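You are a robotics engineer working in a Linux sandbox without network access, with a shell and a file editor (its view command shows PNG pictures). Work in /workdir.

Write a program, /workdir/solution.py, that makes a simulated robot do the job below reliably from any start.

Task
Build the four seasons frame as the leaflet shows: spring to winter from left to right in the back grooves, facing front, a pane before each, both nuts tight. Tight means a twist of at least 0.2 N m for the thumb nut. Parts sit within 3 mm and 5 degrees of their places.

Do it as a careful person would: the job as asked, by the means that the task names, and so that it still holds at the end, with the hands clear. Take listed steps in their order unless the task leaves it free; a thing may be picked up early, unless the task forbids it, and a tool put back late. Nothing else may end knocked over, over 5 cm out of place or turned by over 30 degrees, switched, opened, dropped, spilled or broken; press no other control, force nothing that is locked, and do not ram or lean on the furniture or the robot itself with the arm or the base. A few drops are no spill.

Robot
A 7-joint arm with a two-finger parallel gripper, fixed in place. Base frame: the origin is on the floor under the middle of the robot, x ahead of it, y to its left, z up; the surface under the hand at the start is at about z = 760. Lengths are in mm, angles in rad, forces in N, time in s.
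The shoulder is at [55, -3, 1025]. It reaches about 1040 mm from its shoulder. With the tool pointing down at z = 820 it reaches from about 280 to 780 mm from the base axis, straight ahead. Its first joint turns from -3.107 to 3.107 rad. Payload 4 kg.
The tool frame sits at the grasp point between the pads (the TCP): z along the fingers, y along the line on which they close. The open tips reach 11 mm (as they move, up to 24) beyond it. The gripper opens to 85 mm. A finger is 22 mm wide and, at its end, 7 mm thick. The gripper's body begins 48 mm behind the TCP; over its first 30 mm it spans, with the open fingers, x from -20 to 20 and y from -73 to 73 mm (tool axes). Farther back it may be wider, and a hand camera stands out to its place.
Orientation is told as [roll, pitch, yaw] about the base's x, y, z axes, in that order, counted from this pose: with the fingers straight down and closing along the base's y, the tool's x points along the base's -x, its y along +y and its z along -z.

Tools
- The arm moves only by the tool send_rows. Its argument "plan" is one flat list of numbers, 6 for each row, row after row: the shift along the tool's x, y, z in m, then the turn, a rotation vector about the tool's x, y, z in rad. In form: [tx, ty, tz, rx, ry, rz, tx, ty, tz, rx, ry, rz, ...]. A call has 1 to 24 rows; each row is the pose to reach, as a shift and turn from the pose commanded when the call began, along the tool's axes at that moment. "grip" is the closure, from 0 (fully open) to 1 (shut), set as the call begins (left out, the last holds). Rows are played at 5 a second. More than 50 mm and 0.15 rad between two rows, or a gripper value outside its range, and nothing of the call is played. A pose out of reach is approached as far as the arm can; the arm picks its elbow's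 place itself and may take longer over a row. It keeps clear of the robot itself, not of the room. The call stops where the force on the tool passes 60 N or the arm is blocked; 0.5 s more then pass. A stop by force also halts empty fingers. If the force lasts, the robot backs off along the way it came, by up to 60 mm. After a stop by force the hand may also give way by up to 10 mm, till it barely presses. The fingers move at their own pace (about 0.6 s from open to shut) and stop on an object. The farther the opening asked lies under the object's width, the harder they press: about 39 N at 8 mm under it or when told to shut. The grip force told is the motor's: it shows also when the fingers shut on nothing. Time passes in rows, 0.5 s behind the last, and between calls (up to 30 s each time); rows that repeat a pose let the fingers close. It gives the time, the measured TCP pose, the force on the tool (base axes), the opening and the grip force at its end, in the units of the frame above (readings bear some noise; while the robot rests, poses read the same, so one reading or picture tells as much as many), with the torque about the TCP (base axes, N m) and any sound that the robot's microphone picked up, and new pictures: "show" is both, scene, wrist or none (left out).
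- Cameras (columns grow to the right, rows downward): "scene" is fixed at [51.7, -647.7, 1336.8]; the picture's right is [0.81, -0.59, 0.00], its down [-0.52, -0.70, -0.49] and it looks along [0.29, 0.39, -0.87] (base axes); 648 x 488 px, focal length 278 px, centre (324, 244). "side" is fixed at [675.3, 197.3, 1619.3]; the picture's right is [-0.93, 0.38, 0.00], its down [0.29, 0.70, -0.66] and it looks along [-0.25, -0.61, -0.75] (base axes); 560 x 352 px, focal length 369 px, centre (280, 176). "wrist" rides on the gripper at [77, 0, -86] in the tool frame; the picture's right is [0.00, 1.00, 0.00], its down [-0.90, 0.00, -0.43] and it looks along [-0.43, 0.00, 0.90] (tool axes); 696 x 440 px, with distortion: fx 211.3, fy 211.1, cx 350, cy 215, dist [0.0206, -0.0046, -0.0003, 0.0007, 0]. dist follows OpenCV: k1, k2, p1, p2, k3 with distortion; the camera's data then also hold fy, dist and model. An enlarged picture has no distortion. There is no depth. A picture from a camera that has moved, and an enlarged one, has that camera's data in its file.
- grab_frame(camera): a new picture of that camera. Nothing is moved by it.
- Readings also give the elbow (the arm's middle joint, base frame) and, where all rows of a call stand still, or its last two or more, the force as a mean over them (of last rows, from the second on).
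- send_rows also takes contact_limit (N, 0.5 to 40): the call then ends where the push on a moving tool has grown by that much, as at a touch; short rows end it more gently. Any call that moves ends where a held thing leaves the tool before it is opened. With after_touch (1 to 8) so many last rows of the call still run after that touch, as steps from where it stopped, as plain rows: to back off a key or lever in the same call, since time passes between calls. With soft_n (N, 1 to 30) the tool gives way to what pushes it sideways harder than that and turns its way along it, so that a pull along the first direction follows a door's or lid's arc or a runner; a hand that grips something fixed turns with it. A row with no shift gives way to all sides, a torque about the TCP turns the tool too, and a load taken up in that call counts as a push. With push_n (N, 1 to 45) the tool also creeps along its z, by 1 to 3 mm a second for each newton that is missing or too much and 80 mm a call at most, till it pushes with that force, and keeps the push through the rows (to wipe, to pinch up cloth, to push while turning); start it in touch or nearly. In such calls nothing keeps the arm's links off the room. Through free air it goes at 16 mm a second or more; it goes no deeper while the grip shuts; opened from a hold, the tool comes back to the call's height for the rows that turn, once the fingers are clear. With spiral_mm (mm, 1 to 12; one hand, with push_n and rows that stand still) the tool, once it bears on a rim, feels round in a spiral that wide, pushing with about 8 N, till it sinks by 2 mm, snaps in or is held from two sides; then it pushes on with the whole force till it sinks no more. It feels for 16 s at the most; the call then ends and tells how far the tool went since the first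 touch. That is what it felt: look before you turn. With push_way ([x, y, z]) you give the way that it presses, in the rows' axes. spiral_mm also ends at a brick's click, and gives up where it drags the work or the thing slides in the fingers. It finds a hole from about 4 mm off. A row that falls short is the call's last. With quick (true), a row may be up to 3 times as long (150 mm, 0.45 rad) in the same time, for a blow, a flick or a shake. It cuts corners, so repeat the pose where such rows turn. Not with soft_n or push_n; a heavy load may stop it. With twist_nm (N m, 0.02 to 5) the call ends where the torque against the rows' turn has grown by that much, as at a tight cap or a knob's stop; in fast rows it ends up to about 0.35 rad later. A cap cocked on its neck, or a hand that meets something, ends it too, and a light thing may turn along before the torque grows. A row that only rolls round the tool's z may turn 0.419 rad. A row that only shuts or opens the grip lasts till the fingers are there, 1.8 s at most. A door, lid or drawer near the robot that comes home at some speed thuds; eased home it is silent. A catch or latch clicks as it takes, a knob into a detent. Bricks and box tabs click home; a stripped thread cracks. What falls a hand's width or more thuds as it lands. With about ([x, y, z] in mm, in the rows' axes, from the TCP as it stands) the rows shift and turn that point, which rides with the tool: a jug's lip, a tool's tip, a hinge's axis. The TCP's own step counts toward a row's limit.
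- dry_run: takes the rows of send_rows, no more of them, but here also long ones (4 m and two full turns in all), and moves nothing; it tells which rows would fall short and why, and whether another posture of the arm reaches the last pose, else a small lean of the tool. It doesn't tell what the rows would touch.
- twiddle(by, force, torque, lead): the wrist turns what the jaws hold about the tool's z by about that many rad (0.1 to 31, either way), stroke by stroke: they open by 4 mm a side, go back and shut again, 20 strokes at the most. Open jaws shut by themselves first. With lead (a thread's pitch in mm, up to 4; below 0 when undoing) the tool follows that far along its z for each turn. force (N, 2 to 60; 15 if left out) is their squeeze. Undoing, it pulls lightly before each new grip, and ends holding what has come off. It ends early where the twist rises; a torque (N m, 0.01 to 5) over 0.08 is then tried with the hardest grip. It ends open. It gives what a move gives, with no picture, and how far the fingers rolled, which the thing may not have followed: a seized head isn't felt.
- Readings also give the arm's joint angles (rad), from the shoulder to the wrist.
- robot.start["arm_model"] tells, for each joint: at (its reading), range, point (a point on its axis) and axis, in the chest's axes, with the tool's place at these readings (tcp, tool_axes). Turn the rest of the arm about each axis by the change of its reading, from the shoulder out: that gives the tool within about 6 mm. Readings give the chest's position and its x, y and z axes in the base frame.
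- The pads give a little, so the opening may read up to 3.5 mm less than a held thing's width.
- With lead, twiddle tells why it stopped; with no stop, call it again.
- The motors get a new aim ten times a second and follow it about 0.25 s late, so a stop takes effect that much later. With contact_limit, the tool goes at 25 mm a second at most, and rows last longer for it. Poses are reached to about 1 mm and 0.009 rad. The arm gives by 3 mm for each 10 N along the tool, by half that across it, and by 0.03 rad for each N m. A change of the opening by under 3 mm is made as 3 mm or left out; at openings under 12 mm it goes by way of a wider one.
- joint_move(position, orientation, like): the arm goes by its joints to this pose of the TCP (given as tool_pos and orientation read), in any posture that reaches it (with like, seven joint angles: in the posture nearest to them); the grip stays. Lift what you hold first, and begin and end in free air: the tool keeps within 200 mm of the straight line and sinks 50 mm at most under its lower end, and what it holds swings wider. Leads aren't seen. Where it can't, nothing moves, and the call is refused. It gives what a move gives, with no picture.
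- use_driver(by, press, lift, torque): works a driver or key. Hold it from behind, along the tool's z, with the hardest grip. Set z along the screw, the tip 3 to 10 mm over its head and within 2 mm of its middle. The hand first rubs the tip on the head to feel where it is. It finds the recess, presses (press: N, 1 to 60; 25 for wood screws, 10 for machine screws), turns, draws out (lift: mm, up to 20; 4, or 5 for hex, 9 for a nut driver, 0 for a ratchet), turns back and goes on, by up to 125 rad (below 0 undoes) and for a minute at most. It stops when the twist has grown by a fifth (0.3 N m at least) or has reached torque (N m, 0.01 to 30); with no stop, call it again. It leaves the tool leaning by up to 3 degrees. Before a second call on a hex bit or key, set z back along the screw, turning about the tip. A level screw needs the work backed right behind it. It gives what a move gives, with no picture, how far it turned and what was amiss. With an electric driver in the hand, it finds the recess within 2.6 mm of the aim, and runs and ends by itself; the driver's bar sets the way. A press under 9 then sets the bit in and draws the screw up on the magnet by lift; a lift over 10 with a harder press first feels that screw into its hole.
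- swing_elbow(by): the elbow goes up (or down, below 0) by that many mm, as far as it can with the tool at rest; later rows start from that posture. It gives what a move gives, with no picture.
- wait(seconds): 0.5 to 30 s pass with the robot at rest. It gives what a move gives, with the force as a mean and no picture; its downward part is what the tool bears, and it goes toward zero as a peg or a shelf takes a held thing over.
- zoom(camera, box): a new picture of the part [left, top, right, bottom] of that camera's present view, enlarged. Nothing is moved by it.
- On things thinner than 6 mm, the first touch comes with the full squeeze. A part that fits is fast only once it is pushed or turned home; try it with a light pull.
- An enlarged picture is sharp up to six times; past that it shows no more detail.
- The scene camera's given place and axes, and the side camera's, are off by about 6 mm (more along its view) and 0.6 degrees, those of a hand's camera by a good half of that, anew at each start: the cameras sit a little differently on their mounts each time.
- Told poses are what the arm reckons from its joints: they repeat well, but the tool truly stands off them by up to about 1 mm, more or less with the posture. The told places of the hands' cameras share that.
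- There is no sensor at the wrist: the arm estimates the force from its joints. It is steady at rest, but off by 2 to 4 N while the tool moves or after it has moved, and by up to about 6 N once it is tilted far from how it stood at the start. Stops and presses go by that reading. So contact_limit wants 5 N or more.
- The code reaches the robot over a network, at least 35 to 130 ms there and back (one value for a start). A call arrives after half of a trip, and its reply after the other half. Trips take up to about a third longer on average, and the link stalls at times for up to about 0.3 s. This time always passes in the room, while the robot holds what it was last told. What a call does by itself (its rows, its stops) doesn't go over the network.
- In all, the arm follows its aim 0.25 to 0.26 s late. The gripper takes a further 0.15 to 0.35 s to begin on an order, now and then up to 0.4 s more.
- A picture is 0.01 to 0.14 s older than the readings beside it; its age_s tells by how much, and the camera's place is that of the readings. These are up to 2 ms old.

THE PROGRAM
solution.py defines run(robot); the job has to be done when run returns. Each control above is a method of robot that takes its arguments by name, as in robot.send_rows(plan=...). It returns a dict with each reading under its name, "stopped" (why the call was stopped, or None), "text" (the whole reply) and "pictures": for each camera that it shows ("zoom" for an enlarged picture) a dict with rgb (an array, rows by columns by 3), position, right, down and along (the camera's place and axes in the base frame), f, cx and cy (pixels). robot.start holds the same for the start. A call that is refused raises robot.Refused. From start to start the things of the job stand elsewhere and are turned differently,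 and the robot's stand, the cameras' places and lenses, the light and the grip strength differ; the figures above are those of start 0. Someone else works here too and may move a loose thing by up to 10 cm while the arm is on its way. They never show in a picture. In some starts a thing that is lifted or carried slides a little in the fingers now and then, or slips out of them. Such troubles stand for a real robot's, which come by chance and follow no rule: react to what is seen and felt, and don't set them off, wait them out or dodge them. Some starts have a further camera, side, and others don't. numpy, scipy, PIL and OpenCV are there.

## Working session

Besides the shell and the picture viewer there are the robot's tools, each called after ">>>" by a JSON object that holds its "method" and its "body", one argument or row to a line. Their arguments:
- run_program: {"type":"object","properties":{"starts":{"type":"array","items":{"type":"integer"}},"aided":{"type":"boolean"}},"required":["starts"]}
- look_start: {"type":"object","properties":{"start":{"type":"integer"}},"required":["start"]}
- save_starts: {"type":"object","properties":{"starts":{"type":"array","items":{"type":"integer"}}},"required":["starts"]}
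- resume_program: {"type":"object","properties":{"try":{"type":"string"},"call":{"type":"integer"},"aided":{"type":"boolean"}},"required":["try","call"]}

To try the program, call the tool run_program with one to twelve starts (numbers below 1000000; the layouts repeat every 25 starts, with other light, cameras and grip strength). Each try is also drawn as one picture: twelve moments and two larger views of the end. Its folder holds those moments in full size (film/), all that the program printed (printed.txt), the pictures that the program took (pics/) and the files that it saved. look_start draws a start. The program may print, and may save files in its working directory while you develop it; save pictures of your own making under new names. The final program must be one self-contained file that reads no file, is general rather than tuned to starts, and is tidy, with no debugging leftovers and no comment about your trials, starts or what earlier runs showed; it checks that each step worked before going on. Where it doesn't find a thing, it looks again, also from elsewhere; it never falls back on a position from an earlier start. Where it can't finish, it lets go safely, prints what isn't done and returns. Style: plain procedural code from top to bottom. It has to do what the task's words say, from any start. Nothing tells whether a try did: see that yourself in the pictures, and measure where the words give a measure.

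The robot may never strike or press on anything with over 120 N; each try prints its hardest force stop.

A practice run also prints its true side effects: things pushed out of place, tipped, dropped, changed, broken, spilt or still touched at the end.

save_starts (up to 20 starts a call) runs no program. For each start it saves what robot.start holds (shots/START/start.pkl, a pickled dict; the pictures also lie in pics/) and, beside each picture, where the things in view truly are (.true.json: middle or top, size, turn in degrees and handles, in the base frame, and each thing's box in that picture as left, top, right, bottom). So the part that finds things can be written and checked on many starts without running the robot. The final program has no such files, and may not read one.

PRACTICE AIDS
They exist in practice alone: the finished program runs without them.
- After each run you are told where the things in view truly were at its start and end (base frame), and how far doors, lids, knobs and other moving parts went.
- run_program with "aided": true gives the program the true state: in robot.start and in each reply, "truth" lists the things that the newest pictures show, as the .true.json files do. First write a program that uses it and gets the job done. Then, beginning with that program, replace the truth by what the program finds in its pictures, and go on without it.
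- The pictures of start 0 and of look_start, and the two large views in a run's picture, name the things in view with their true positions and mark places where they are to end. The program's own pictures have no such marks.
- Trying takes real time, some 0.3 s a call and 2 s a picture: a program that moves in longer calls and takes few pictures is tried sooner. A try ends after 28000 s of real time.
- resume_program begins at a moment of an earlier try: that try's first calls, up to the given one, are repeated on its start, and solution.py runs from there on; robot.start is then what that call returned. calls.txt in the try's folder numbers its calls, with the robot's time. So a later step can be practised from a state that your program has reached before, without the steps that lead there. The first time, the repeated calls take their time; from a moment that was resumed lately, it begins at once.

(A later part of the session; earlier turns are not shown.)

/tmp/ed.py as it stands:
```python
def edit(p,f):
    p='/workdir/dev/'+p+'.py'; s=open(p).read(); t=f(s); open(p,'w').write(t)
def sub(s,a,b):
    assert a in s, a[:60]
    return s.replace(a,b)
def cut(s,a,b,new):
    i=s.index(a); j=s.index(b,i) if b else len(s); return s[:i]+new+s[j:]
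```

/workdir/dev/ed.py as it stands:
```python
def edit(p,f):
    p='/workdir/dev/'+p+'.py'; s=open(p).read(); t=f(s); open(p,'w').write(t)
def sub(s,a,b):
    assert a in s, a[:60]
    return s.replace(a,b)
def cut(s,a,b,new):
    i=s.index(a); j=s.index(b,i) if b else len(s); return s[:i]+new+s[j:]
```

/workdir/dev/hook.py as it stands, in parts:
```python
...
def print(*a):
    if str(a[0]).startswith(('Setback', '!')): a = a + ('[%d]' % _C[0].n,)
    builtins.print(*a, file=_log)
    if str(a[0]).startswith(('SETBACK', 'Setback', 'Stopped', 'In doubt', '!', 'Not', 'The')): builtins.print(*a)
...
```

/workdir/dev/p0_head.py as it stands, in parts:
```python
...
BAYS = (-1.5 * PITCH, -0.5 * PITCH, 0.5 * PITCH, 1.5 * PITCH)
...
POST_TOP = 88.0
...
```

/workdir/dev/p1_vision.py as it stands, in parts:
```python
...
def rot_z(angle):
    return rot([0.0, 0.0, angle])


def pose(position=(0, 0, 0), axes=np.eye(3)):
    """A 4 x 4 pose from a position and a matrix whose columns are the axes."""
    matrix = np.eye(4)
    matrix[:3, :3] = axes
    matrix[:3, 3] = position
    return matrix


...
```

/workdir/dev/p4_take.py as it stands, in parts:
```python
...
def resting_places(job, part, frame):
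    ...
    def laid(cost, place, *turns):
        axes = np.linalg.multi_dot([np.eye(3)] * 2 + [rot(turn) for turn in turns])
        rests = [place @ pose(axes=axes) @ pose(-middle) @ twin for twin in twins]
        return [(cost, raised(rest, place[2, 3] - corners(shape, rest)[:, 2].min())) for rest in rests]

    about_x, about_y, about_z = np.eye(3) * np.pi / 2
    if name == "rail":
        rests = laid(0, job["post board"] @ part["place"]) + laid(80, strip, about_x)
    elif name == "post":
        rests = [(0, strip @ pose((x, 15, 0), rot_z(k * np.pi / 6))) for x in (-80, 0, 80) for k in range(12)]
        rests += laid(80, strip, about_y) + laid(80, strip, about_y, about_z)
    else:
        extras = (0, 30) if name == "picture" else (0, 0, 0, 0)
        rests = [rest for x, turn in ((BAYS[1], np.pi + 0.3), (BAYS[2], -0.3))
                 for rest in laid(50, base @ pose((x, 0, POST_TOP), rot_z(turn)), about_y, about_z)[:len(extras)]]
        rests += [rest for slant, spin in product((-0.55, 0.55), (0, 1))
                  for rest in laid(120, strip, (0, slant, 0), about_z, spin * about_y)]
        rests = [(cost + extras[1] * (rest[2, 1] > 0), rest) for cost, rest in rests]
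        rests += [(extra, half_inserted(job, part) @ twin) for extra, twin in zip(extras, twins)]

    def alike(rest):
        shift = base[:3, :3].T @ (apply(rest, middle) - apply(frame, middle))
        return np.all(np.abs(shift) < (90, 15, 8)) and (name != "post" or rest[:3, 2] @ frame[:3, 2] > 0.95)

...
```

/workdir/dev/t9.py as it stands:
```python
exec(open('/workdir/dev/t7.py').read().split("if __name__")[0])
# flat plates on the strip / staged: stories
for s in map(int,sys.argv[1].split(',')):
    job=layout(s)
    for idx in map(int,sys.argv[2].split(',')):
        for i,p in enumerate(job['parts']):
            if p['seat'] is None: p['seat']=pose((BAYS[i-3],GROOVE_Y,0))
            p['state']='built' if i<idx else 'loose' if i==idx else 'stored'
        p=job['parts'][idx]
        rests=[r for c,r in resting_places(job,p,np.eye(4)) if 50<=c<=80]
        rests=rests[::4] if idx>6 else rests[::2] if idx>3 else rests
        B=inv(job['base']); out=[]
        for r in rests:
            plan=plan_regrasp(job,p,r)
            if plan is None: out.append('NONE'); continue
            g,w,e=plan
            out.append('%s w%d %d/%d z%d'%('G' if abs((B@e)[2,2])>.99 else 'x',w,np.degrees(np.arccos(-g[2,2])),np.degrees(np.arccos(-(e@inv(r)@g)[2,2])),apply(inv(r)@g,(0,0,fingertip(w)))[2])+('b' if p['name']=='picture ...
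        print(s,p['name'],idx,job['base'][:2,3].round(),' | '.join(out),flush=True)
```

```bash
cd /workdir && python3 - <<'EOF'
exec(open('/workdir/dev/ed.py').read())
def p4(s):
    s=cut(s,'''        rests = [rest for x, turn in''','''        rests += [rest for slant''','''        x, turn = (BAYS[2], -0.3) if (inv(base) @ job["plate board"])[0, 3] < 0 else (BAYS[1], np.pi + 0.3)
        rests = laid(50, base @ pose((x, 0, POST_TOP), rot_z(turn)), about_y, about_z)[:len(extras)]
''')
    return s
edit('p4_take',p4)
s=open('dev/t9.py').read().replace("rests=rests[::4] if idx>6 else rests[::2] if idx>3 else rests","rests=rests[:1]").replace("print(s,p['name'],idx,job['base'][:2,3].round(),' | '.join(out),flush=True)","print('%d:%d'%(s,idx),' | '.join(out),end=';  ' if idx<10 else '\\n')")
open('dev/t9.py','w').write(s)
EOF
time (python3 dev/t9.py 0,1,2,3,4,5,6,7,8,9,10,11,12 3,5,6,7,9,10 > /tmp/o1 & python3 dev/t9.py 13,14,15,16,17,18,19,20,21,22,23,24 3,5,6,7,9,10 >/tmp/o2 ; wait); cat /tmp/o1 /tmp/o2 | sed 's/ w56//g'; (python3 dev/t7.py 021 > /tmp/o3 & python3 dev/t7.py 022 > /tmp/o4; wait); cat /tmp/o3 /tmp/o4 | sed 's/\. / /g; s/\.\]/]/g; s/  */ /g; s/-0 /0 /g' | cut -c1-260
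```

```text
0:3 G 59/29 z52b;  0:5 G 59/29 z47b;  0:6 G 59/29 z52b;  0:7 G 59/29 z47;  0:9 G 59/29 z47;  0:10 G 59/29 z47
1:3 G 59/29 z52b;  1:5 G 59/29 z47b;  1:6 G 59/29 z52b;  1:7 G 59/30 z24;  1:9 G 59/29 z47;  1:10 G 59/29 z47
2:3 G 44/45 z63b;  2:5 G 59/29 z47b;  2:6 G 59/29 z52b;  2:7 G 59/29 z47;  2:9 G 59/29 z47;  2:10 G 44/45 z63
3:3 G 59/30 z52b;  3:5 G 59/30 z47b;  3:6 G 59/30 z52b;  3:7 G 59/30 z47;  3:9 G 59/30 z47;  3:10 G 59/30 z47
4:3 G 59/29 z52b;  4:5 G 59/29 z47b;  4:6 G 59/29 z52b;  4:7 G 59/30 z24;  4:9 G 59/29 z47;  4:10 G 59/29 z47
5:3 G 59/29 z52b;  5:5 G 59/29 z47b;  5:6 G 59/29 z52b;  5:7 G 59/29 z47;  5:9 G 59/29 z47;  5:10 G 59/29 z47
6:3 G 59/29 z52b;  6:5 G 59/29 z47b;  6:6 G 59/29 z52b;  6:7 G 59/29 z47;  6:9 G 59/29 z47;  6:10 G 59/29 z47
7:3 G 59/29 z52b;  7:5 G 59/29 z47b;  7:6 G 59/29 z52b;  7:7 G 59/29 z47;  7:9 G 59/29 z47;  7:10 G 59/29 z47
8:3 G 59/29 z52b;  8:5 G 59/29 z47b;  8:6 G 59/29 z52b;  8:7 G 59/29 z47;  8:9 G 59/29 z47;  8:10 G 59/29 z47
9:3 G 59/29 z52b;  9:5 G 59/29 z47b;  9:6 G 59/29 z52b;  9:7 G 59/29 z47;  9:9 G 59/29 z47;  9:10 G 59/29 z47
10:3 G 59/29 z52b;  10:5 G 59/29 z47b;  10:6 G 59/29 z52b;  10:7 G 59/29 z47;  10:9 G 59/29 z47;  10:10 G 59/29 z47
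11:3 G 59/29 z52b;  11:5 G 59/29 z47b;  11:6 G 59/29 z52b;  11:7 G 59/29 z47;  11:9 G 59/29 z47;  11:10 G 59/29 z47
12:3 G 59/29 z52b;  12:5 G 59/29 z47b;  12:6 G 59/29 z52b;  12:7 G 59/29 z47;  12:9 G 59/29 z47;  12:10 G 59/29 z47
13:3 G 59/29 z52b;  13:5 G 59/29 z47b;  13:6 G 59/29 z52b;  13:7 G 59/29 z47;  13:9 G 59/29 z47;  13:10 G 59/29 z47
14:3 G 59/29 z52b;  14:5 G 59/29 z47b;  14:6 G 59/29 z52b;  14:7 G 59/30 z24;  14:9 G 59/29 z47;  14:10 G 59/29 z47
15:3 G 59/29 z52b;  15:5 G 59/29 z47b;  15:6 G 59/29 z52b;  15:7 G 59/29 z47;  15:9 G 59/29 z47;  15:10 G 59/29 z47
16:3 G 59/30 z52b;  16:5 G 59/30 z47b;  16:6 G 59/30 z52b;  16:7 G 59/30 z47;  16:9 G 59/30 z47;  16:10 G 59/30 z47
17:3 G 59/29 z52b;  17:5 G 59/29 z47b;  17:6 G 59/29 z52b;  17:7 G 59/29 z47;  17:9 G 59/29 z47;  17:10 G 59/29 z47
18:3 G 59/30 z52b;  18:5 G 59/30 z47b;  18:6 G 44/45 z63b;  18:7 G 44/45 z63;  18:9 G 59/30 z47;  18:10 G 59/30 z47
19:3 G 59/30 z52b;  19:5 G 59/30 z47b;  19:6 G 59/30 z52b;  19:7 G 59/30 z47;  19:9 G 59/30 z47;  19:10 G 59/30 z47
20:3 G 59/29 z52b;  20:5 G 59/29 z47b;  20:6 G 59/29 z52b;  20:7 G 59/29 z47;  20:9 G 59/29 z47;  20:10 G 59/29 z47
21:3 G 59/30 z52b;  21:5 G 59/30 z47b;  21:6 G 59/30 z52b;  21:7 G 59/30 z24;  21:9 G 59/30 z47;  21:10 G 59/30 z47
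22:3 G 59/29 z52b;  22:5 G 59/29 z47b;  22:6 G 59/29 z52b;  22:7 G 59/29 z47;  22:9 G 59/29 z47;  22:10 G 59/29 z47
23:3 G 44/45 z63b;  23:5 G 59/29 z47b;  23:6 G 59/29 z52b;  23:7 G 59/29 z47;  23:9 G 59/29 z47;  23:10 G 44/45 z63
24:3 G 59/29 z52b;  24:5 G 59/29 z47b;  24:6 G 59/29 z52b;  24:7 G 59/29 z47;  24:9 G 59/29 z47;  24:10 G 59/29 z47
105 56 pane [-221 27 4] z [ 0.2 -0.9 0.3] y [0 0.3 0.9] RE(w56 z[0 -0.1 -1 ] -> [-9 13 90] y[0 0 1] up0 z[-0.2 0.1 -1 ]) RE(w56 z[-0.8 0.3 -0.5] -> [95 -5 60] y[ 0 -1 0] up1 z[0 0.5 -0.9]) USUAL 2s
105 81 pane [-243 -50 31] z [-1 -0.1 0 ] y [ 0.1 -1 0 ] RE(w3 z[ 0.7 0 -0.7] -> [32 -5 60] y[0 1 0] up1 z[ 0.7 0 -0.7]) USUAL 1s
105 89 pane [ -1 -90 23] z [0 0 1] y [-0.1 1 0 ] USUAL 0s
109 41 picture [-195 -85 2] z [1 0.1 0 ] y [ 0 -0.4 -0.9] DRAG(z[ 0 0 -1] [100 -0]) DRAG(z[ 0 0 -1] [ 26 -15]) RE(w56 z[ 0 -0.4 -0.9] -> [-9 13 90] y[ 0 0 -1] up0 z[ 0 0 -1]) RE(w56 z[-0.8 0.3 -0.5] -> [-32 5 60] y[0 1 0] up1 z[0 0.5 -0.9]) USUAL 3s
109 95 picture [-225 -37 31] z [ 0 0 -1] y [-0.1 1 0 ] RE(w56 z[0 0.3 -1 ] -> [ -22 -100 54] y[-0.9 0 -0.5] up-1 z[ 0.3 0 -1 ]) RE(w56 z[-0.5 0 -0.9] -> [-9 13 90] y[ 0 0 -1] up0 z[ 0.5 -0.1 -0.9]) RE(w56 z[-0.8 0.3 -0.5] -> [-32 5 60] y[0 1 0] up1 z[0 0.5 -0.
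109 237 picture [ 77 103 -18] z [-1 0 0] y [0 0 1] RE(w56 z[0 0 -1] -> [-9 13 90] y[0 0 1] up0 z[ 0 0 -1]) RE(w56 z[-0.8 0.3 -0.5] -> [32 5 60] y[0 -1 0] up1 z[ 0 0.5 -0.9]) USUAL 2s
109 239 picture [ 0 -88 -18] z [ 1 0 0] y [0 0 1] RE(w56 z[ 0 0 -1] -> [-9 13 90] y[0 0 1] up0 z[ 0 0 -1]) RE(w56 z[-0.8 0.3 -0.5] -> [32 5 60] y[0 -1 0] up1 z[ 0 0.5 -0.9]) USUAL 2s
109 258 picture [ 0 -73 -18] z [-1 0 0] y [0 0 -1] DRAG(z[ 0 0 -1] [ 0 -30]) RE(w56 z[0 0 -1] -> [-9 13 90] y[ 0 0 -1] up0 z[0 0 -1]) RE(w56 z[-0.8 0.3 -0.5] -> [32 5 60] y[0 1 0] up1 z[ 0 0.5 -0.9]) USUAL 2s
109 304 pane [ -2 -83 24] z [0 0 1] y [-0.1 1 0 ] USUAL 0s
109 326 pane [ -4 -57 -5] z [0.1 1 0.3] y [0 0.3 -1 ] RE(w56 z[0 0.3 -1 ] -> [-9 13 90] y[ 0 0 -1] up0 z[0 0 -1]) RE(w56 z[-0.8 0.3 -0.5] -> [-32 -5 60] y[0 1 0] up1 z[0 0.5 -0.9]) USUAL 1s
109 329 pane [-311 -116 31] z [0 0 1] y [-0.1 1 0 ] USUAL 0s
109 351 pane [ 6 -108 -16] z [-0.2 1 0.1] y [0 0.1 -1 ] RE(w56 z[0 0.1 -1 ] -> [-9 13 90] y[ 0 0 -1] up0 z[ 0 0 -1]) RE(w56 z[-0.8 0.3 -0.5] -> [-32 -5 60] y[0 1 0] up1 z[ 0 0.5 -0.9]) USUAL 1s
109 388 rail [203 -3 1] z [-0.2 0 1 ] y [-0.8 0.6 -0.2] RE(w28 z[ 0.2 0 -1 ] -> [373 8 -4] y[-1 -0.2 0 ] up1 z[0 0 -1]) USUAL 0s
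109 390 rail [373 9 1] z [ 0 0 1] y [-1 -0.2 0 ] USUAL 0s
110 51 picture [-191 -28 -3] z [-0.9 -0.1 0.4] y [0.4 0 0.9] RE(w56 z[-0.1 0 -1 ] -> [-9 13 90] y[0 0 1] up0 z[-0.2 0.1 -1 ]) RE(w56 z[-0.8 0.3 -0.5] -> [-95 5 60] y[ 0 -1 0] up1 z[0 0.5 -0.9]) USUAL 1s
110 54 picture [-249 -111 31] z [0 0 1] y [0 -1 -0] USUAL 0s
110 84 pane [-107 53 -6] z [-1 -0.2 0.1] y [0 0.3 0.9] DRAG(z[ 0 0 -1] [ 0 60]) DRAG(z[ 0 0 -1] [30 -0]) DRAG(z[ 0 0 -1] [-30 0]) DRAG(z[ 0 0 -1] [ 26 -15]) DRAG(z[ 0 0 -1] [26 15]) DRAG(z[ 0 0 -1] [-26 -15]) LOOP 5s
110 171 rail [350 30 0] z [0.1 0 1 ] y [ 1 0.2 -0.1] USUAL 0s
111 30 post [188 30 32] z [ 0 0 -1] y [-1 -0.1 0 ] RE(w14 z[-0.1 0.7 -0.7] -> [ -58 -100 -8] y[0 -1 0] up0 z[ 0.7 0 -0.7]) RE(w14 z[-0.7 0 -0.7] -> [-80 -85 -20] y[0 1 0] up1 z[-0.7 0 -0.7]) USUAL 2s
111 32 post [ -4 -88 -8] z [-1 0 -0] y [0 -1 0] RE(w14 z[ 0.7 0 -0.7] -> [-80 -85 -20] y[-0.9 0.5 0 ] up1 z[ 0.4 0.6 -0.7]) USUAL 1s
111 34 post [-90 -77 24] z [0 0 -1] y [ 0.9 -0.5 0 ] RE(w14 z[ 0.4 0.6 -0.7] -> [ 58 -100 -8] y[0 -1 0] up0 z[-0.7 0 -0.7]) RE(w14 z[ 0.7 0 -0.7] -> [-80 -85 -20] y[-0.5 0.9 0 ] up1 z[ 0.6 0.4 -0.7]) USUAL 2s
111 36 post [ 1 -88 -8] z [-1 0 -0] y [0 -1 0] RE(w14 z[ 0.7 0 -0.7] -> [-80 -85 -20] y[-0.9 0.5 0 ] up1 z[ 0.4 0.6 -0.7]) USUAL 1s
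111 46 post [-142 -64 -3] z [-0.8 0.5 0.1] y [-0.5 -0.8 0.1] RE(w14 z[-0.1 0 -1 ] -> [ -58 -100 -8] y[0 1 0] up0 z[ 0 0 -1]) RE(w14 z[-0.7 0 -0.7] -> [-80 -85 -20] y[-0.5 0.9 0 ] up1 z[ 0.6 0.4 -0.7]) USUAL 2s
111 48 post [-91 -78 38] z [0 0 1] y [-0.9 0.5 0 ] USUAL 0s
111 74 picture [-132 -54 -4] z [ 1 -0.1 0 ] y [ 0 0.3 -1 ] RE(w56 z[ 0 0.3 -1 ] -> [-9 13 90] y[ 0 0 -1] up0 z[0 0 -1]) RE(w56 z[-0.8 0.3 -0.5] -> [95 5 60] y[0 1 0] up1 z[0 0.5 -0.9]) USUAL 1s
111 77 picture [-215 -90 31] z [ 0 0 1] y [ 0.1 -1 0 ] USUAL 0s
111 123 pane [ -6 -87 23] z [0 0 1] y [-0.1 1 0 ] USUAL 0s
111 131 pane [-215 -96 31] z [ 0 0 1] y [-0.1 1 0 ] USUAL 0s
111 154 rail [44 70 41] z [-0.3 -0.3 -0.9] y [ 0.6 -0.8 0 ] RE(w28 z[-0.1 -0.1 -1 ] -> [342 40 -4] y[-1 -0.2 0 ] up1 z[0 0.3 -1 ]) USUAL 0s
111 156 rail [344 39 1] z [0.1 0 1 ] y [-1 -0.2 0.1] USUAL 0s
114 25 post [ 49 -27 7] z [-1 -0.1 0 ] y [0 0 1] RE(w24 z[ 0.5 0.1 -0.9] -> [ 80 -85 -20] y[-0.9 -0.5 0 ] up1 z[ 0.8 0.4 -0.5]) USUAL 1s
204 56 picture [-17 76 -18] z [1 0.1 0 ] y [ 0 0 -1] DRAG(z[ 0 0 -1] [ 0 30]) RE(w56 z[ 0 0 -1] -> [-9 13 90] y[ 0 0 -1] up0 z[0 0 -1]) RE(w56 z[-0.8 0.3 -0.5] -> [32 5 60] y[0 1 0] up1 z[0 0.5 -0.9]) USUAL 2s
204 144 pane [-102 -62 8] z [1 0.1 0 ] y [-0.1 1 0 ] RE(w3 z[ 0.7 0 -0.7] -> [ 95 -5 146] y[0 -1 0] up-1 z[ 0.7 0 -0.7]) USUAL 1s
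204 156 pane [ -1 -89 23] z [ 0 0 1] y [-0.1 1 0 ] USUAL 0s
208 43 picture [-61 -27 43] z [ 0 0 -1] y [ 0 -1 0] RE(w56 z[ 0 -0.3 -1 ] -> [ -22 -100 54] y[-0.9 0 -0.5] up-1 z[ 0.3 0 -1 ]) RE(w56 z[-0.5 0 -0.9] -> [-9 13 90] y[ 0 0 -1] up0 z[ 0.5 -0.1 -0.9]) RE(w56 z[-0.8 0.3 -0.5] -> [-32 5 60] y[0 1 0] up1 z[ 0 0.5 -0.
208 59 picture [ 6 -55 -5] z [0 0.9 0.3] y [ 0 0.3 -0.9] RE(w56 z[ 0 0.3 -0.9] -> [-9 13 90] y[ 0 0 -1] up0 z[0 0 -1]) RE(w56 z[-0.8 0.3 -0.5] -> [-32 5 60] y[0 1 0] up1 z[ 0 0.5 -0.9]) USUAL 1s
208 61 picture [ 0 -87 -18] z [1 0 0] y [ 0 0 -1] RE(w56 z[ 0 0 -1] -> [-9 13 90] y[ 0 0 -1] up0 z[0 0 -1]) RE(w56 z[-0.8 0.3 -0.5] -> [-32 5 60] y[0 1 0] up1 z[ 0 0.5 -0.9]) USUAL 1s
218 35 post [240 61 45] z [0 0 1] y [1 0.1 0 ] USUAL 0s
218 45 post [234 53 45] z [ 0 0 1] y [ 1 0.1 0 ] USUAL 0s
218 71 picture [-218 -2 5] z [0 1 0] y [0 0 -1] RE(w56 z[0 0 -1] -> [-9 13 90] y[ 0 0 -1] up0 z[0 0 -1]) RE(w56 z[-0.8 0.3 -0.5] -> [32 5 60] y[0 1 0] up1 z[0 0.5 -0.9]) USUAL 2s
218 111 pane [-270 -70 8] z [-0.4 0.9 -0.1] y [-0.1 0 1 ] RE(w56 z[ 0.1 0 -1 ] -> [-9 13 90] y[ 0 0 -1] up0 z[ 0 0 -1]) RE(w56 z[-0.8 0.3 -0.5] -> [32 -5 60] y[0 1 0] up1 z[0 0.5 -0.9]) USUAL 1s
218 125 pane [-222 -128 -5] z [0 -1 -0.3] y [ 0 -0.3 1 ] RE(w56 z[0 0 -1] -> [-9 13 90] y[ 0 0 -1] up0 z[-0.2 0.1 -1 ]) RE(w56 z[-0.8 0.3 -0.5] -> [32 -5 60] y[0 1 0] up1 z[ 0 0.5 -0.9]) USUAL 2s
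218 128 pane [-313 -23 31] z [0 0 1] y [0 1 0] USUAL 0s
218 153 rail [376 -7 -0] z [0.1 0 1 ] y [ 1 0 -0.1] USUAL 0s
218 171 rail [210 0 1] z [0.9 0.4 0.1] y [ 0.1 0 -1 ] RE(w10 z[ 0.1 0 -1 ] -> [ 0 -95 -6] y[ 0 0 -1] up0 z[ 0 0 -1]) DRAG(z[ 0 0 -1] [15 26]) RE(w10 z[ 0 0 -1] -> [ 0 -95 -6] y[ 0 0 -1] up0 z[ 0 0 -1]) DRAG(z[ 0 0 -1] [0 30]) RE(w10 z[ 0 0 -1] -> [ 0 -95 -6] y
220 25 post [-32 15 57] z [0 0 1] y [-1 0 -0] USUAL 0s
220 56 picture [-123 -11 130] z [0 0 1] y [0 -1 0] USUAL 0s
220 76 picture [-36 14 43] z [0 0 1] y [0 1 -0] DRAG(z[-0.1 0.3 -1 ] [ 0 60]) USUAL 1s
220 90 picture [-52 5 58] z [-1 0 0] y [0 -1 -0] RE(w3 z[0 0 -1] -> [ 0 -143 5] y[-0.9 0 -0.5] up0 z[ 0.5 0 -0.9]) DRAG(z[ 0 0 -1] [-30 0]) RE(w3 z[ 0.4 0.7 -0.6] -> [ -22 -100 54] y[ 0.9 0 0.5] up-1 z[ 0.4 0.7 -0.6]) RE(w56 z[-0.5 0 -0.9] -> [-9 13 90] y[0 0 
220 97 picture [-231 -120 -10] z [1 0 0] y [0 0 1] DRAG(z[ 0 0 -1] [100 -0]) RE(w56 z[ 0 0 -1] -> [-9 13 90] y[0 0 1] up0 z[ 0 0 -1]) RE(w56 z[-0.8 0.3 -0.5] -> [32 5 60] y[ 0 -1 0] up1 z[0 0.5 -0.9]) USUAL 3s
220 171 pane [-173 -4 -5] z [-0.1 1 0 ] y [-0.5 -0.1 -0.9] DRAG(z[ 0.2 0.3 -1 ] [ 0 -100]) RE(w3 z[ 0.8 0.4 -0.5] -> [ 0 -143 5] y[-0.9 0 -0.5] up0 z[ 0.5 0.3 -0.8]) RE(w3 z[ 0.5 0.5 -0.7] -> [ 95 -5 146] y[0 -1 0] up-1 z[ 0.9 0 -0.5]) USUAL 2s
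223 30 post [263 43 8] z [ 1 0 -0.3] y [ 0.3 0 1 ] RE(w24 z[-0.7 0 -0.7] -> [-80 -85 -20] y[-0.5 -0.9 0 ] up1 z[ 0.4 0.7 -0.5]) USUAL 1s
223 32 post [-92 -80 37] z [0 0 1] y [-0.5 -0.9 0 ] USUAL 0s
223 78 pane [-313 -18 33] z [ 0.1 0 -1 ] y [ 0 -1 0] USUAL 0s
223 98 pane [-250 103 4] z [0.1 0.9 0.3] y [0 -0.3 0.9] RE(w56 z[ 0 0.1 -1 ] -> [-9 13 90] y[0 0 1] up0 z[-0.2 0.1 -1 ]) RE(w56 z[-0.7 0.2 -0.7] -> [-95 -5 60] y[0 -1 0] up1 z[0 0.7 -0.7]) USUAL 2s
223 101 pane [-213 -83 31] z [0 0 1] y [ 0 -1 0] USUAL 0s
223 116 rail [346 4 -0] z [ 0.1 0 1 ] y [ 1 -0.1 -0.1] USUAL 0s
105 49 picture [-170 10 28] z [0.2 0 1 ] y [-0.1 1 0 ] RE(w3 z[-0.2 0 -1 ] -> [-95 5 60] y[0 1 0] up1 z[ 0 0 -1]) USUAL 1s
105 53 picture [-228 -116 31] z [ 0 0 1] y [-0.1 1 0 ] USUAL 0s
105 81 pane [-319 40 30] z [-0.1 0.8 0.6] y [0 0.6 -0.8] RE(w56 z[ 0 0.4 -0.9] -> [-9 13 90] y[ 0 0 -1] up0 z[-0.2 0.1 -1 ]) RE(w56 z[-0.8 0.3 -0.5] -> [-32 -5 60] y[0 1 0] up1 z[ 0 0.5 -0.9]) USUAL 2s
105 92 pane [ -25 -118 -18] z [ 0.9 -0.5 0 ] y [ 0 0 -1] RE(w56 z[ 0 0 -1] -> [-9 13 90] y[ 0 0 -1] up0 z[0 0 -1]) RE(w56 z[-0.8 0.3 -0.5] -> [-32 -5 60] y[0 1 0] up1 z[ 0 0.5 -0.9]) USUAL 1s
105 103 pane [-94 -89 -18] z [-1 0.3 0 ] y [0 0 -1] RE(w56 z[0 0 -1] -> [-9 13 90] y[ 0 0 -1] up0 z[0 0 -1]) RE(w56 z[-0.8 0.3 -0.5] -> [-32 -5 60] y[0 1 0] up1 z[ 0 0.5 -0.9]) USUAL 1s
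105 125 pane [ 13 -81 -8] z [-0.8 0.6 0.1] y [ 0.1 0.2 -1 ] RE(w56 z[ 0.1 0.2 -1 ] -> [-9 13 90] y[ 0 0 -1] up0 z[0 0 -1]) RE(w56 z[-0.8 0.3 -0.5] -> [-32 -5 60] y[0 1 0] up1 z[0 0.5 -0.9]) USUAL 1s
105 133 pane [ 12 -82 -18] z [ 0.8 -0.6 0 ] y [ 0 0 -1] RE(w56 z[ 0 0 -1] -> [-9 13 90] y[ 0 0 -1] up0 z[0 0 -1]) RE(w56 z[-0.8 0.3 -0.5] -> [-32 -5 60] y[0 1 0] up1 z[ 0 0.5 -0.9]) USUAL 1s
105 141 pane [ -7 -116 -18] z [ 1 -0.3 0 ] y [ 0 0 -1] RE(w56 z[ 0 0 -1] -> [-9 13 90] y[ 0 0 -1] up0 z[0 0 -1]) RE(w56 z[-0.8 0.3 -0.5] -> [-32 -5 60] y[0 1 0] up1 z[0 0.5 -0.9]) USUAL 2s
109 65 picture [-328 23 39] z [0 0.2 -1 ] y [ 0.1 -1 -0.2] RE(w56 z[ 0 -0.1 -1 ] -> [ -22 -100 54] y[-0.9 0 -0.5] up-1 z[ 0.3 0 -1 ]) RE(w56 z[-0.5 0 -0.9] -> [-9 13 90] y[ 0 0 -1] up0 z[ 0.5 -0.1 -0.9]) RE(w56 z[-0.8 0.3 -0.5] -> [-95 5 60] y[0 1 0] up1 z[ 0 
109 77 picture [-215 -127 -2] z [ 0.1 -0.9 -0.4] y [0 0.4 -0.9] RE(w56 z[0 0.1 -1 ] -> [-9 13 90] y[ 0 0 -1] up0 z[ 0.2 -0.1 -1 ]) RE(w56 z[-0.8 0.3 -0.5] -> [-95 5 60] y[0 1 0] up1 z[ 0 0.5 -0.9]) USUAL 2s
109 81 picture [-218 -104 31] z [0 0.1 -1 ] y [-0.1 1 0.1] RE(w56 z[ 0.1 -0.4 -0.9] -> [-9 13 90] y[0 0 1] up0 z[ 0.8 -0.3 -0.5]) RE(w56 z[-0.8 0.3 -0.5] -> [-95 5 60] y[ 0 -1 0] up1 z[0 0.5 -0.9]) USUAL 2s
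109 92 picture [ 27 97 -18] z [ 1 0 0] y [0 0 1] RE(w56 z[ 0 0 -1] -> [-9 13 90] y[0 0 1] up0 z[ 0 0 -1]) RE(w56 z[-0.8 0.3 -0.5] -> [-95 5 60] y[ 0 -1 0] up1 z[ 0 0.5 -0.9]) USUAL 2s
109 95 picture [ 51 -101 23] z [0 0 1] y [ 1 -0.3 0 ] USUAL 0s
109 103 picture [ 86 -110 -18] z [-1 0.3 0 ] y [0 0 -1] RE(w56 z[0 0 -1] -> [-9 13 90] y[ 0 0 -1] up0 z[0 0 -1]) RE(w56 z[-0.8 0.3 -0.5] -> [-95 5 60] y[0 1 0] up1 z[ 0 0.5 -0.9]) USUAL 2s
110 37 post [132 67 -12] z [-1 -0.1 0 ] y [ 0 0 -1] RE(w24 z[ 0.5 0.1 -0.9] -> [-80 -85 -20] y[-0.9 0.5 0 ] up1 z[-0.8 0.4 -0.5]) USUAL 0s
110 41 post [-79 -86 38] z [0 0 1] y [-0.9 0.5 0 ] USUAL 0s
110 63 picture [ 0 2 131] z [0 0 -1] y [ 0 1 -0] RE(w56 z[ 0 0.3 -1 ] -> [ -22 -100 54] y[-0.9 0 -0.5] up-1 z[ 0.3 0 -1 ]) RE(w56 z[-0.5 0 -0.9] -> [-9 13 90] y[ 0 0 -1] up0 z[ 0.5 -0.1 -0.9]) RE(w56 z[-0.8 0.3 -0.5] -> [-32 5 60] y[0 1 0] up1 z[ 0 0.5 -0.9]) 
110 71 picture [ 21 88 -18] z [0.4 0.9 0 ] y [0 0 -1] RE(w56 z[0 0 -1] -> [-9 13 90] y[ 0 0 -1] up0 z[0 0 -1]) RE(w56 z[-0.8 0.3 -0.5] -> [-32 5 60] y[0 1 0] up1 z[0 0.5 -0.9]) USUAL 1s
110 75 picture [-248 -111 31] z [0 0 1] y [0 1 0] USUAL 0s
110 118 pane [-331 28 6] z [-0.1 1 0 ] y [ 0 0 -1] RE(w56 z[ 0 0 -1] -> [-9 13 90] y[0 0 1] up0 z[ 0 0 -1]) RE(w56 z[-0.8 0.3 -0.5] -> [-95 -5 60] y[0 -1 0] up1 z[0 0.5 -0.9]) USUAL 2s
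110 148 pane [ 30 -41 13] z [-1 0 -0] y [0 1 0.2] RE(w3 z[-0.5 0.2 -0.9] -> [-95 -5 60] y[0 1 0] up1 z[-0.9 0 -0.5]) USUAL 1s
110 354 pane [530 174 4] z [-0.1 -1 0 ] y [ 0.8 -0.1 0.6] RE(w3 z[ 0.5 0.4 -0.7] -> [-95 -5 60] y[ 0 -1 0] up1 z[-0.9 0 -0.5]) USUAL 0s
111 50 picture [-216 -91 31] z [ 0 0 1] y [-0.1 1 0 ] USUAL 0s
114 59 pane [68 61 -5] z [ 0.2 -0.9 0.3] y [0 -0.3 -1 ] RE(w56 z[0 0 -1] -> [-9 13 90] y[ 0 0 -1] up0 z[-0.2 0.1 -1 ]) RE(w56 z[-0.7 0.2 -0.7] -> [95 -5 60] y[0 1 0] up1 z[0 0.7 -0.7]) USUAL 2s
114 70 pane [ -17 -110 -18] z [ 1 -0.3 0 ] y [ 0 0 -1] RE(w56 z[ 0 0 -1] -> [-9 13 90] y[ 0 0 -1] up0 z[0 0 -1]) RE(w56 z[-0.7 0.2 -0.7] -> [95 -5 60] y[0 1 0] up1 z[ 0 0.7 -0.7]) USUAL 2s
114 92 pane [ -11 -109 -18] z [ 1 -0.2 0 ] y [ 0 0 -1] RE(w56 z[ 0 0 -1] -> [-9 13 90] y[ 0 0 -1] up0 z[0 0 -1]) RE(w56 z[-0.7 0.2 -0.7] -> [95 -5 60] y[0 1 0] up1 z[0 0.7 -0.7]) USUAL 2s
114 103 pane [-95 -87 -18] z [ 1 -0.3 0 ] y [ 0 0 -1] RE(w56 z[ 0 0 -1] -> [-9 13 90] y[ 0 0 -1] up0 z[0 0 -1]) RE(w56 z[-0.7 0.2 -0.7] -> [95 -5 60] y[0 1 0] up1 z[ 0 0.7 -0.7]) USUAL 2s
114 114 pane [ 32 -118 -18] z [ 0.9 -0.5 0 ] y [ 0 0 -1] RE(w56 z[ 0 0 -1] -> [-9 13 90] y[ 0 0 -1] up0 z[0 0 -1]) RE(w56 z[-0.7 0.2 -0.7] -> [95 -5 60] y[0 1 0] up1 z[0 0.7 -0.7]) USUAL 2s
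204 71 pane [-36 0 43] z [ 0 -0.1 1 ] y [ 0 -1 -0.1] DRAG(z[ 0 0.6 -0.8] [ 0 100]) USUAL 1s
204 79 pane [-33 -4 43] z [0 0 1] y [0 -1 -0] DRAG(z[ 0 0.6 -0.8] [ 0 100]) USUAL 1s
204 95 pane [-19 -2 57] z [-1 0 -0] y [0 -1 -0.1] DRAG(z[-0.3 0.5 -0.8] [ 0 100]) RE(w3 z[-0.7 0.1 -0.7] -> [32 -5 60] y[0 1 0] up1 z[ 0.7 0 -0.7]) USUAL 2s
204 103 pane [-37 22 48] z [0 -0.6 0.8] y [0 -0.8 -0.6] RE(w56 z[0 -0.1 -1 ] -> [-9 13 90] y[ 0 0 -1] up0 z[-0.7 0.2 -0.7]) RE(w56 z[-0.8 0.3 -0.5] -> [32 -5 60] y[0 1 0] up1 z[0 0.5 -0.9]) USUAL 1s
204 126 pane [-53 1 44] z [0 0.1 -1 ] y [0 1 0.1] DRAG(z[ 0 0.3 -1 ] [ 0 100]) USUAL 1s
204 142 pane [-22 0 53] z [-1 -0.1 0.1] y [ 0 -1 -0.1] DRAG(z[ 0 0.3 -1 ] [ 0 100]) RE(w3 z[ 0.6 0.1 -0.8] -> [32 -5 60] y[0 1 0] up1 z[ 0.7 0 -0.7]) USUAL 2s
208 61 pane [-312 -113 33] z [-0.1 0 -1 ] y [-0.1 1 0 ] USUAL 0s
208 77 pane [164 -7 43] z [0 0 1] y [ 0.1 -1 0 ] USUAL 0s
208 107 pane [ 4 -146 -18] z [-0.1 1 0 ] y [ 0 0 1] RE(w56 z[0 0 -1] -> [-9 13 90] y[0 0 1] up0 z[ 0 0 -1]) RE(w56 z[-0.7 0.2 -0.7] -> [95 -5 60] y[ 0 -1 0] up1 z[0 0.7 -0.7]) USUAL 1s
208 115 pane [ 35 -103 -9] z [-0.9 -0.5 0 ] y [-0.2 0.3 -0.9] DRAG(z[ 0 0 -1] [-30 0]) DRAG(z[ 0 0 -1] [60 -0]) DRAG(z[ 0 0 -1] [-60 0]) DRAG(z[ 0 0 -1] [60 -0]) DRAG(z[ 0 0 -1] [-60 0]) DRAG(z[ 0 0 -1] [60 -0]) LOOP 5s
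208 131 pane [ 35 -103 -18] z [0.9 0.4 0 ] y [ 0 0 -1] RE(w56 z[ 0 0 -1] -> [-9 13 90] y[ 0 0 -1] up0 z[0 0 -1]) RE(w56 z[-0.7 0.2 -0.7] -> [95 -5 60] y[0 1 0] up1 z[0 0.7 -0.7]) USUAL 2s
217 44 picture [-126 -16 43] z [ 0 -0.1 -1 ] y [0 1 -0.1] RE(w56 z[0 0.2 -1 ] -> [ -22 -100 54] y[-0.9 0 -0.5] up-1 z[ 0.3 0 -1 ]) RE(w56 z[-0.5 0 -0.9] -> [-9 13 90] y[ 0 0 -1] up0 z[ 0.5 -0.1 -0.9]) RE(w56 z[-0.8 0.3 -0.5] -> [95 5 60] y[0 1 0] up1 z[ 0 0.5 
217 48 picture [-220 -91 31] z [0 0.1 1 ] y [0 1 -0.1] USUAL 0s
218 51 picture [-183 -29 5] z [-0.8 -0.7 0.1] y [0.1 0 1 ] RE(w56 z[-0.1 0 -1 ] -> [-9 13 90] y[0 0 1] up0 z[0 0 -1]) RE(w56 z[-0.8 0.3 -0.5] -> [-95 5 60] y[0 -1 0] up1 z[0 0.5 -0.9]) USUAL 2s
218 62 picture [ -26 -105 -18] z [-0.8 0.6 0 ] y [ 0 0 1] RE(w56 z[0 0 -1] -> [-9 13 90] y[0 0 1] up0 z[ 0 0 -1]) RE(w56 z[-0.8 0.3 -0.5] -> [-95 5 60] y[ 0 -1 0] up1 z[ 0 0.5 -0.9]) USUAL 2s
218 81 picture [ 77 -114 -18] z [ 0.9 -0.5 0 ] y [ 0 0 -1] RE(w56 z[ 0 0 -1] -> [-9 13 90] y[ 0 0 -1] up0 z[0 0 -1]) RE(w56 z[-0.8 0.3 -0.5] -> [-95 5 60] y[0 1 0] up1 z[ 0 0.5 -0.9]) USUAL 2s
218 92 picture [ 62 -104 -18] z [ 0.8 -0.6 0 ] y [0 0 1] RE(w56 z[ 0 0 -1] -> [-9 13 90] y[0 0 1] up0 z[ 0 0 -1]) RE(w56 z[-0.8 0.3 -0.5] -> [-95 5 60] y[0 -1 0] up1 z[ 0 0.5 -0.9]) USUAL 2s
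218 122 picture [ 88 -121 -18] z [-0.9 0.5 0 ] y [0 0 -1] RE(w56 z[0 0 -1] -> [-9 13 90] y[ 0 0 -1] up0 z[0 0 -1]) RE(w56 z[-0.8 0.3 -0.5] -> [-95 5 60] y[0 1 0] up1 z[0 0.5 -0.9]) USUAL 2s
218 133 picture [ 10 -80 -18] z [-0.9 0.5 0 ] y [ 0 0 1] RE(w56 z[0 0 -1] -> [-9 13 90] y[0 0 1] up0 z[ 0 0 -1]) RE(w56 z[-0.8 0.3 -0.5] -> [-95 5 60] y[0 -1 0] up1 z[ 0 0.5 -0.9]) USUAL 1s
220 32 post [ 0 20 44] z [0 0 -1] y [-1 0 0] RE(w24 z[ 0.7 0 -0.7] -> [ 58 -100 -13] y[0 0 1] up0 z[-0.7 0 -0.7]) RE(w24 z[ 0.7 0 -0.7] -> [-80 -85 -20] y[-0.9 -0.5 0 ] up1 z[ 0.6 0.4 -0.7]) USUAL 1s
220 36 post [ -1 -99 -13] z [-1 0 0] y [0 0 -1] RE(w24 z[ 0.7 0 -0.7] -> [-80 -85 -20] y[-0.9 0.5 0 ] up1 z[-0.6 0.4 -0.7]) USUAL 1s
220 40 post [-78 -85 34] z [0 0 1] y [-0.9 0.5 0 ] USUAL 0s
220 52 post [-82 -84 39] z [0 0 1] y [0 1 0] USUAL 0s
220 64 post [-18 4 44] z [0 0 -1] y [-1 0.3 0 ] RE(w14 z[ 0.2 0.7 -0.7] -> [ -58 -100 -8] y[0 -1 0] up0 z[ 0.7 0 -0.7]) RE(w14 z[-0.7 0 -0.7] -> [-80 -85 -20] y[0 1 0] up1 z[-0.7 0 -0.7]) USUAL 2s
220 68 post [ -1 -101 -8] z [-1 0 0] y [0 -1 -0] RE(w14 z[ 0.7 0 -0.7] -> [-80 -85 -20] y[-0.5 0.9 0 ] up1 z[ 0.6 0.4 -0.7]) USUAL 1s
220 80 post [ 51 -157 -8] z [-1 0 0] y [ 0 -1 -0] RE(w14 z[ 0.7 0 -0.7] -> [-80 -85 -20] y[-0.5 0.9 0 ] up1 z[ 0.6 0.4 -0.7]) USUAL 2s
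223 39 picture [-64 -77 -18] z [0 -1 -0] y [ 0 0 -1] RE(w56 z[ 0 0 -1] -> [-9 13 90] y[ 0 0 -1] up0 z[0 0 -1]) RE(w56 z[-0.8 0.3 -0.5] -> [-32 5 60] y[0 1 0] up1 z[ 0 0.5 -0.9]) USUAL 2s
223 47 picture [-67 -77 -18] z [0 -1 0] y [0 0 -1] RE(w56 z[0 0 -1] -> [-9 13 90] y[ 0 0 -1] up0 z[0 0 -1]) RE(w56 z[-0.8 0.3 -0.5] -> [-32 5 60] y[0 1 0] up1 z[ 0 0.5 -0.9]) USUAL 1s
223 58 picture [ -38 -108 -18] z [ 0.9 -0.5 0 ] y [0 0 1] RE(w56 z[ 0 0 -1] -> [-9 13 90] y[0 0 1] up0 z[ 0 0 -1]) RE(w56 z[-0.8 0.3 -0.5] -> [-32 5 60] y[0 -1 0] up1 z[ 0 0.5 -0.9]) USUAL 2s
225 51 picture [-221 13 32] z [-1 0 0] y [0 -1 -0] RE(w3 z[0 0 -1] -> [ 0 -143 5] y[-0.9 0 -0.5] up0 z[ 0.5 0 -0.9]) DRAG(z[ 0 0 -1] [-30 0]) DRAG(z[ 0 0 -1] [-30 0]) DRAG(z[ 0 0 -1] [30 -0]) DRAG(z[ 0 0 -1] [-30 0]) DRAG(z[ 0 0 -1] [30 -0]) LOOP 6s
225 65 picture [ 24 -59 -6] z [0 -1 -0.3] y [ 0 0.3 -1 ] RE(w56 z[ 0 0.3 -1 ] -> [-9 13 90] y[ 0 0 -1] up0 z[ 0 0 -1]) RE(w56 z[-0.8 0.3 -0.5] -> [-95 5 60] y[0 1 0] up1 z[ 0 0.5 -0.9]) USUAL 2s
225 68 picture [ -50 -100 23] z [ 0 0 1] y [-1 0.2 0 ] USUAL 0s
225 86 pane [-40 -67 8] z [ 1 0 0] y [0 1 0] RE(w3 z[-0.5 0 -0.9] -> [95 -5 60] y[0 1 0] up1 z[ 0.9 0 -0.5]) USUAL 1s
225 95 pane [-47 -95 23] z [0 0 -1] y [ 0.9 -0.5 0 ] USUAL 0s
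225 108 pane [-272 5 16] z [ 0.5 -0.6 -0.6] y [ 0.4 -0.5 0.8] RE(w56 z[-0.2 0.3 -0.9] -> [-9 13 90] y[ 0 0 -1] up0 z[-0.2 0.1 -1 ]) RE(w56 z[-0.8 0.3 -0.5] -> [32 -5 60] y[0 1 0] up1 z[ 0 0.5 -0.9]) USUAL 2s
225 112 pane [-248 -117 31] z [0 0 1] y [0 1 0] USUAL 0s
real	1m19.693s
user	2m8.425s
sys	0m3.852s
```

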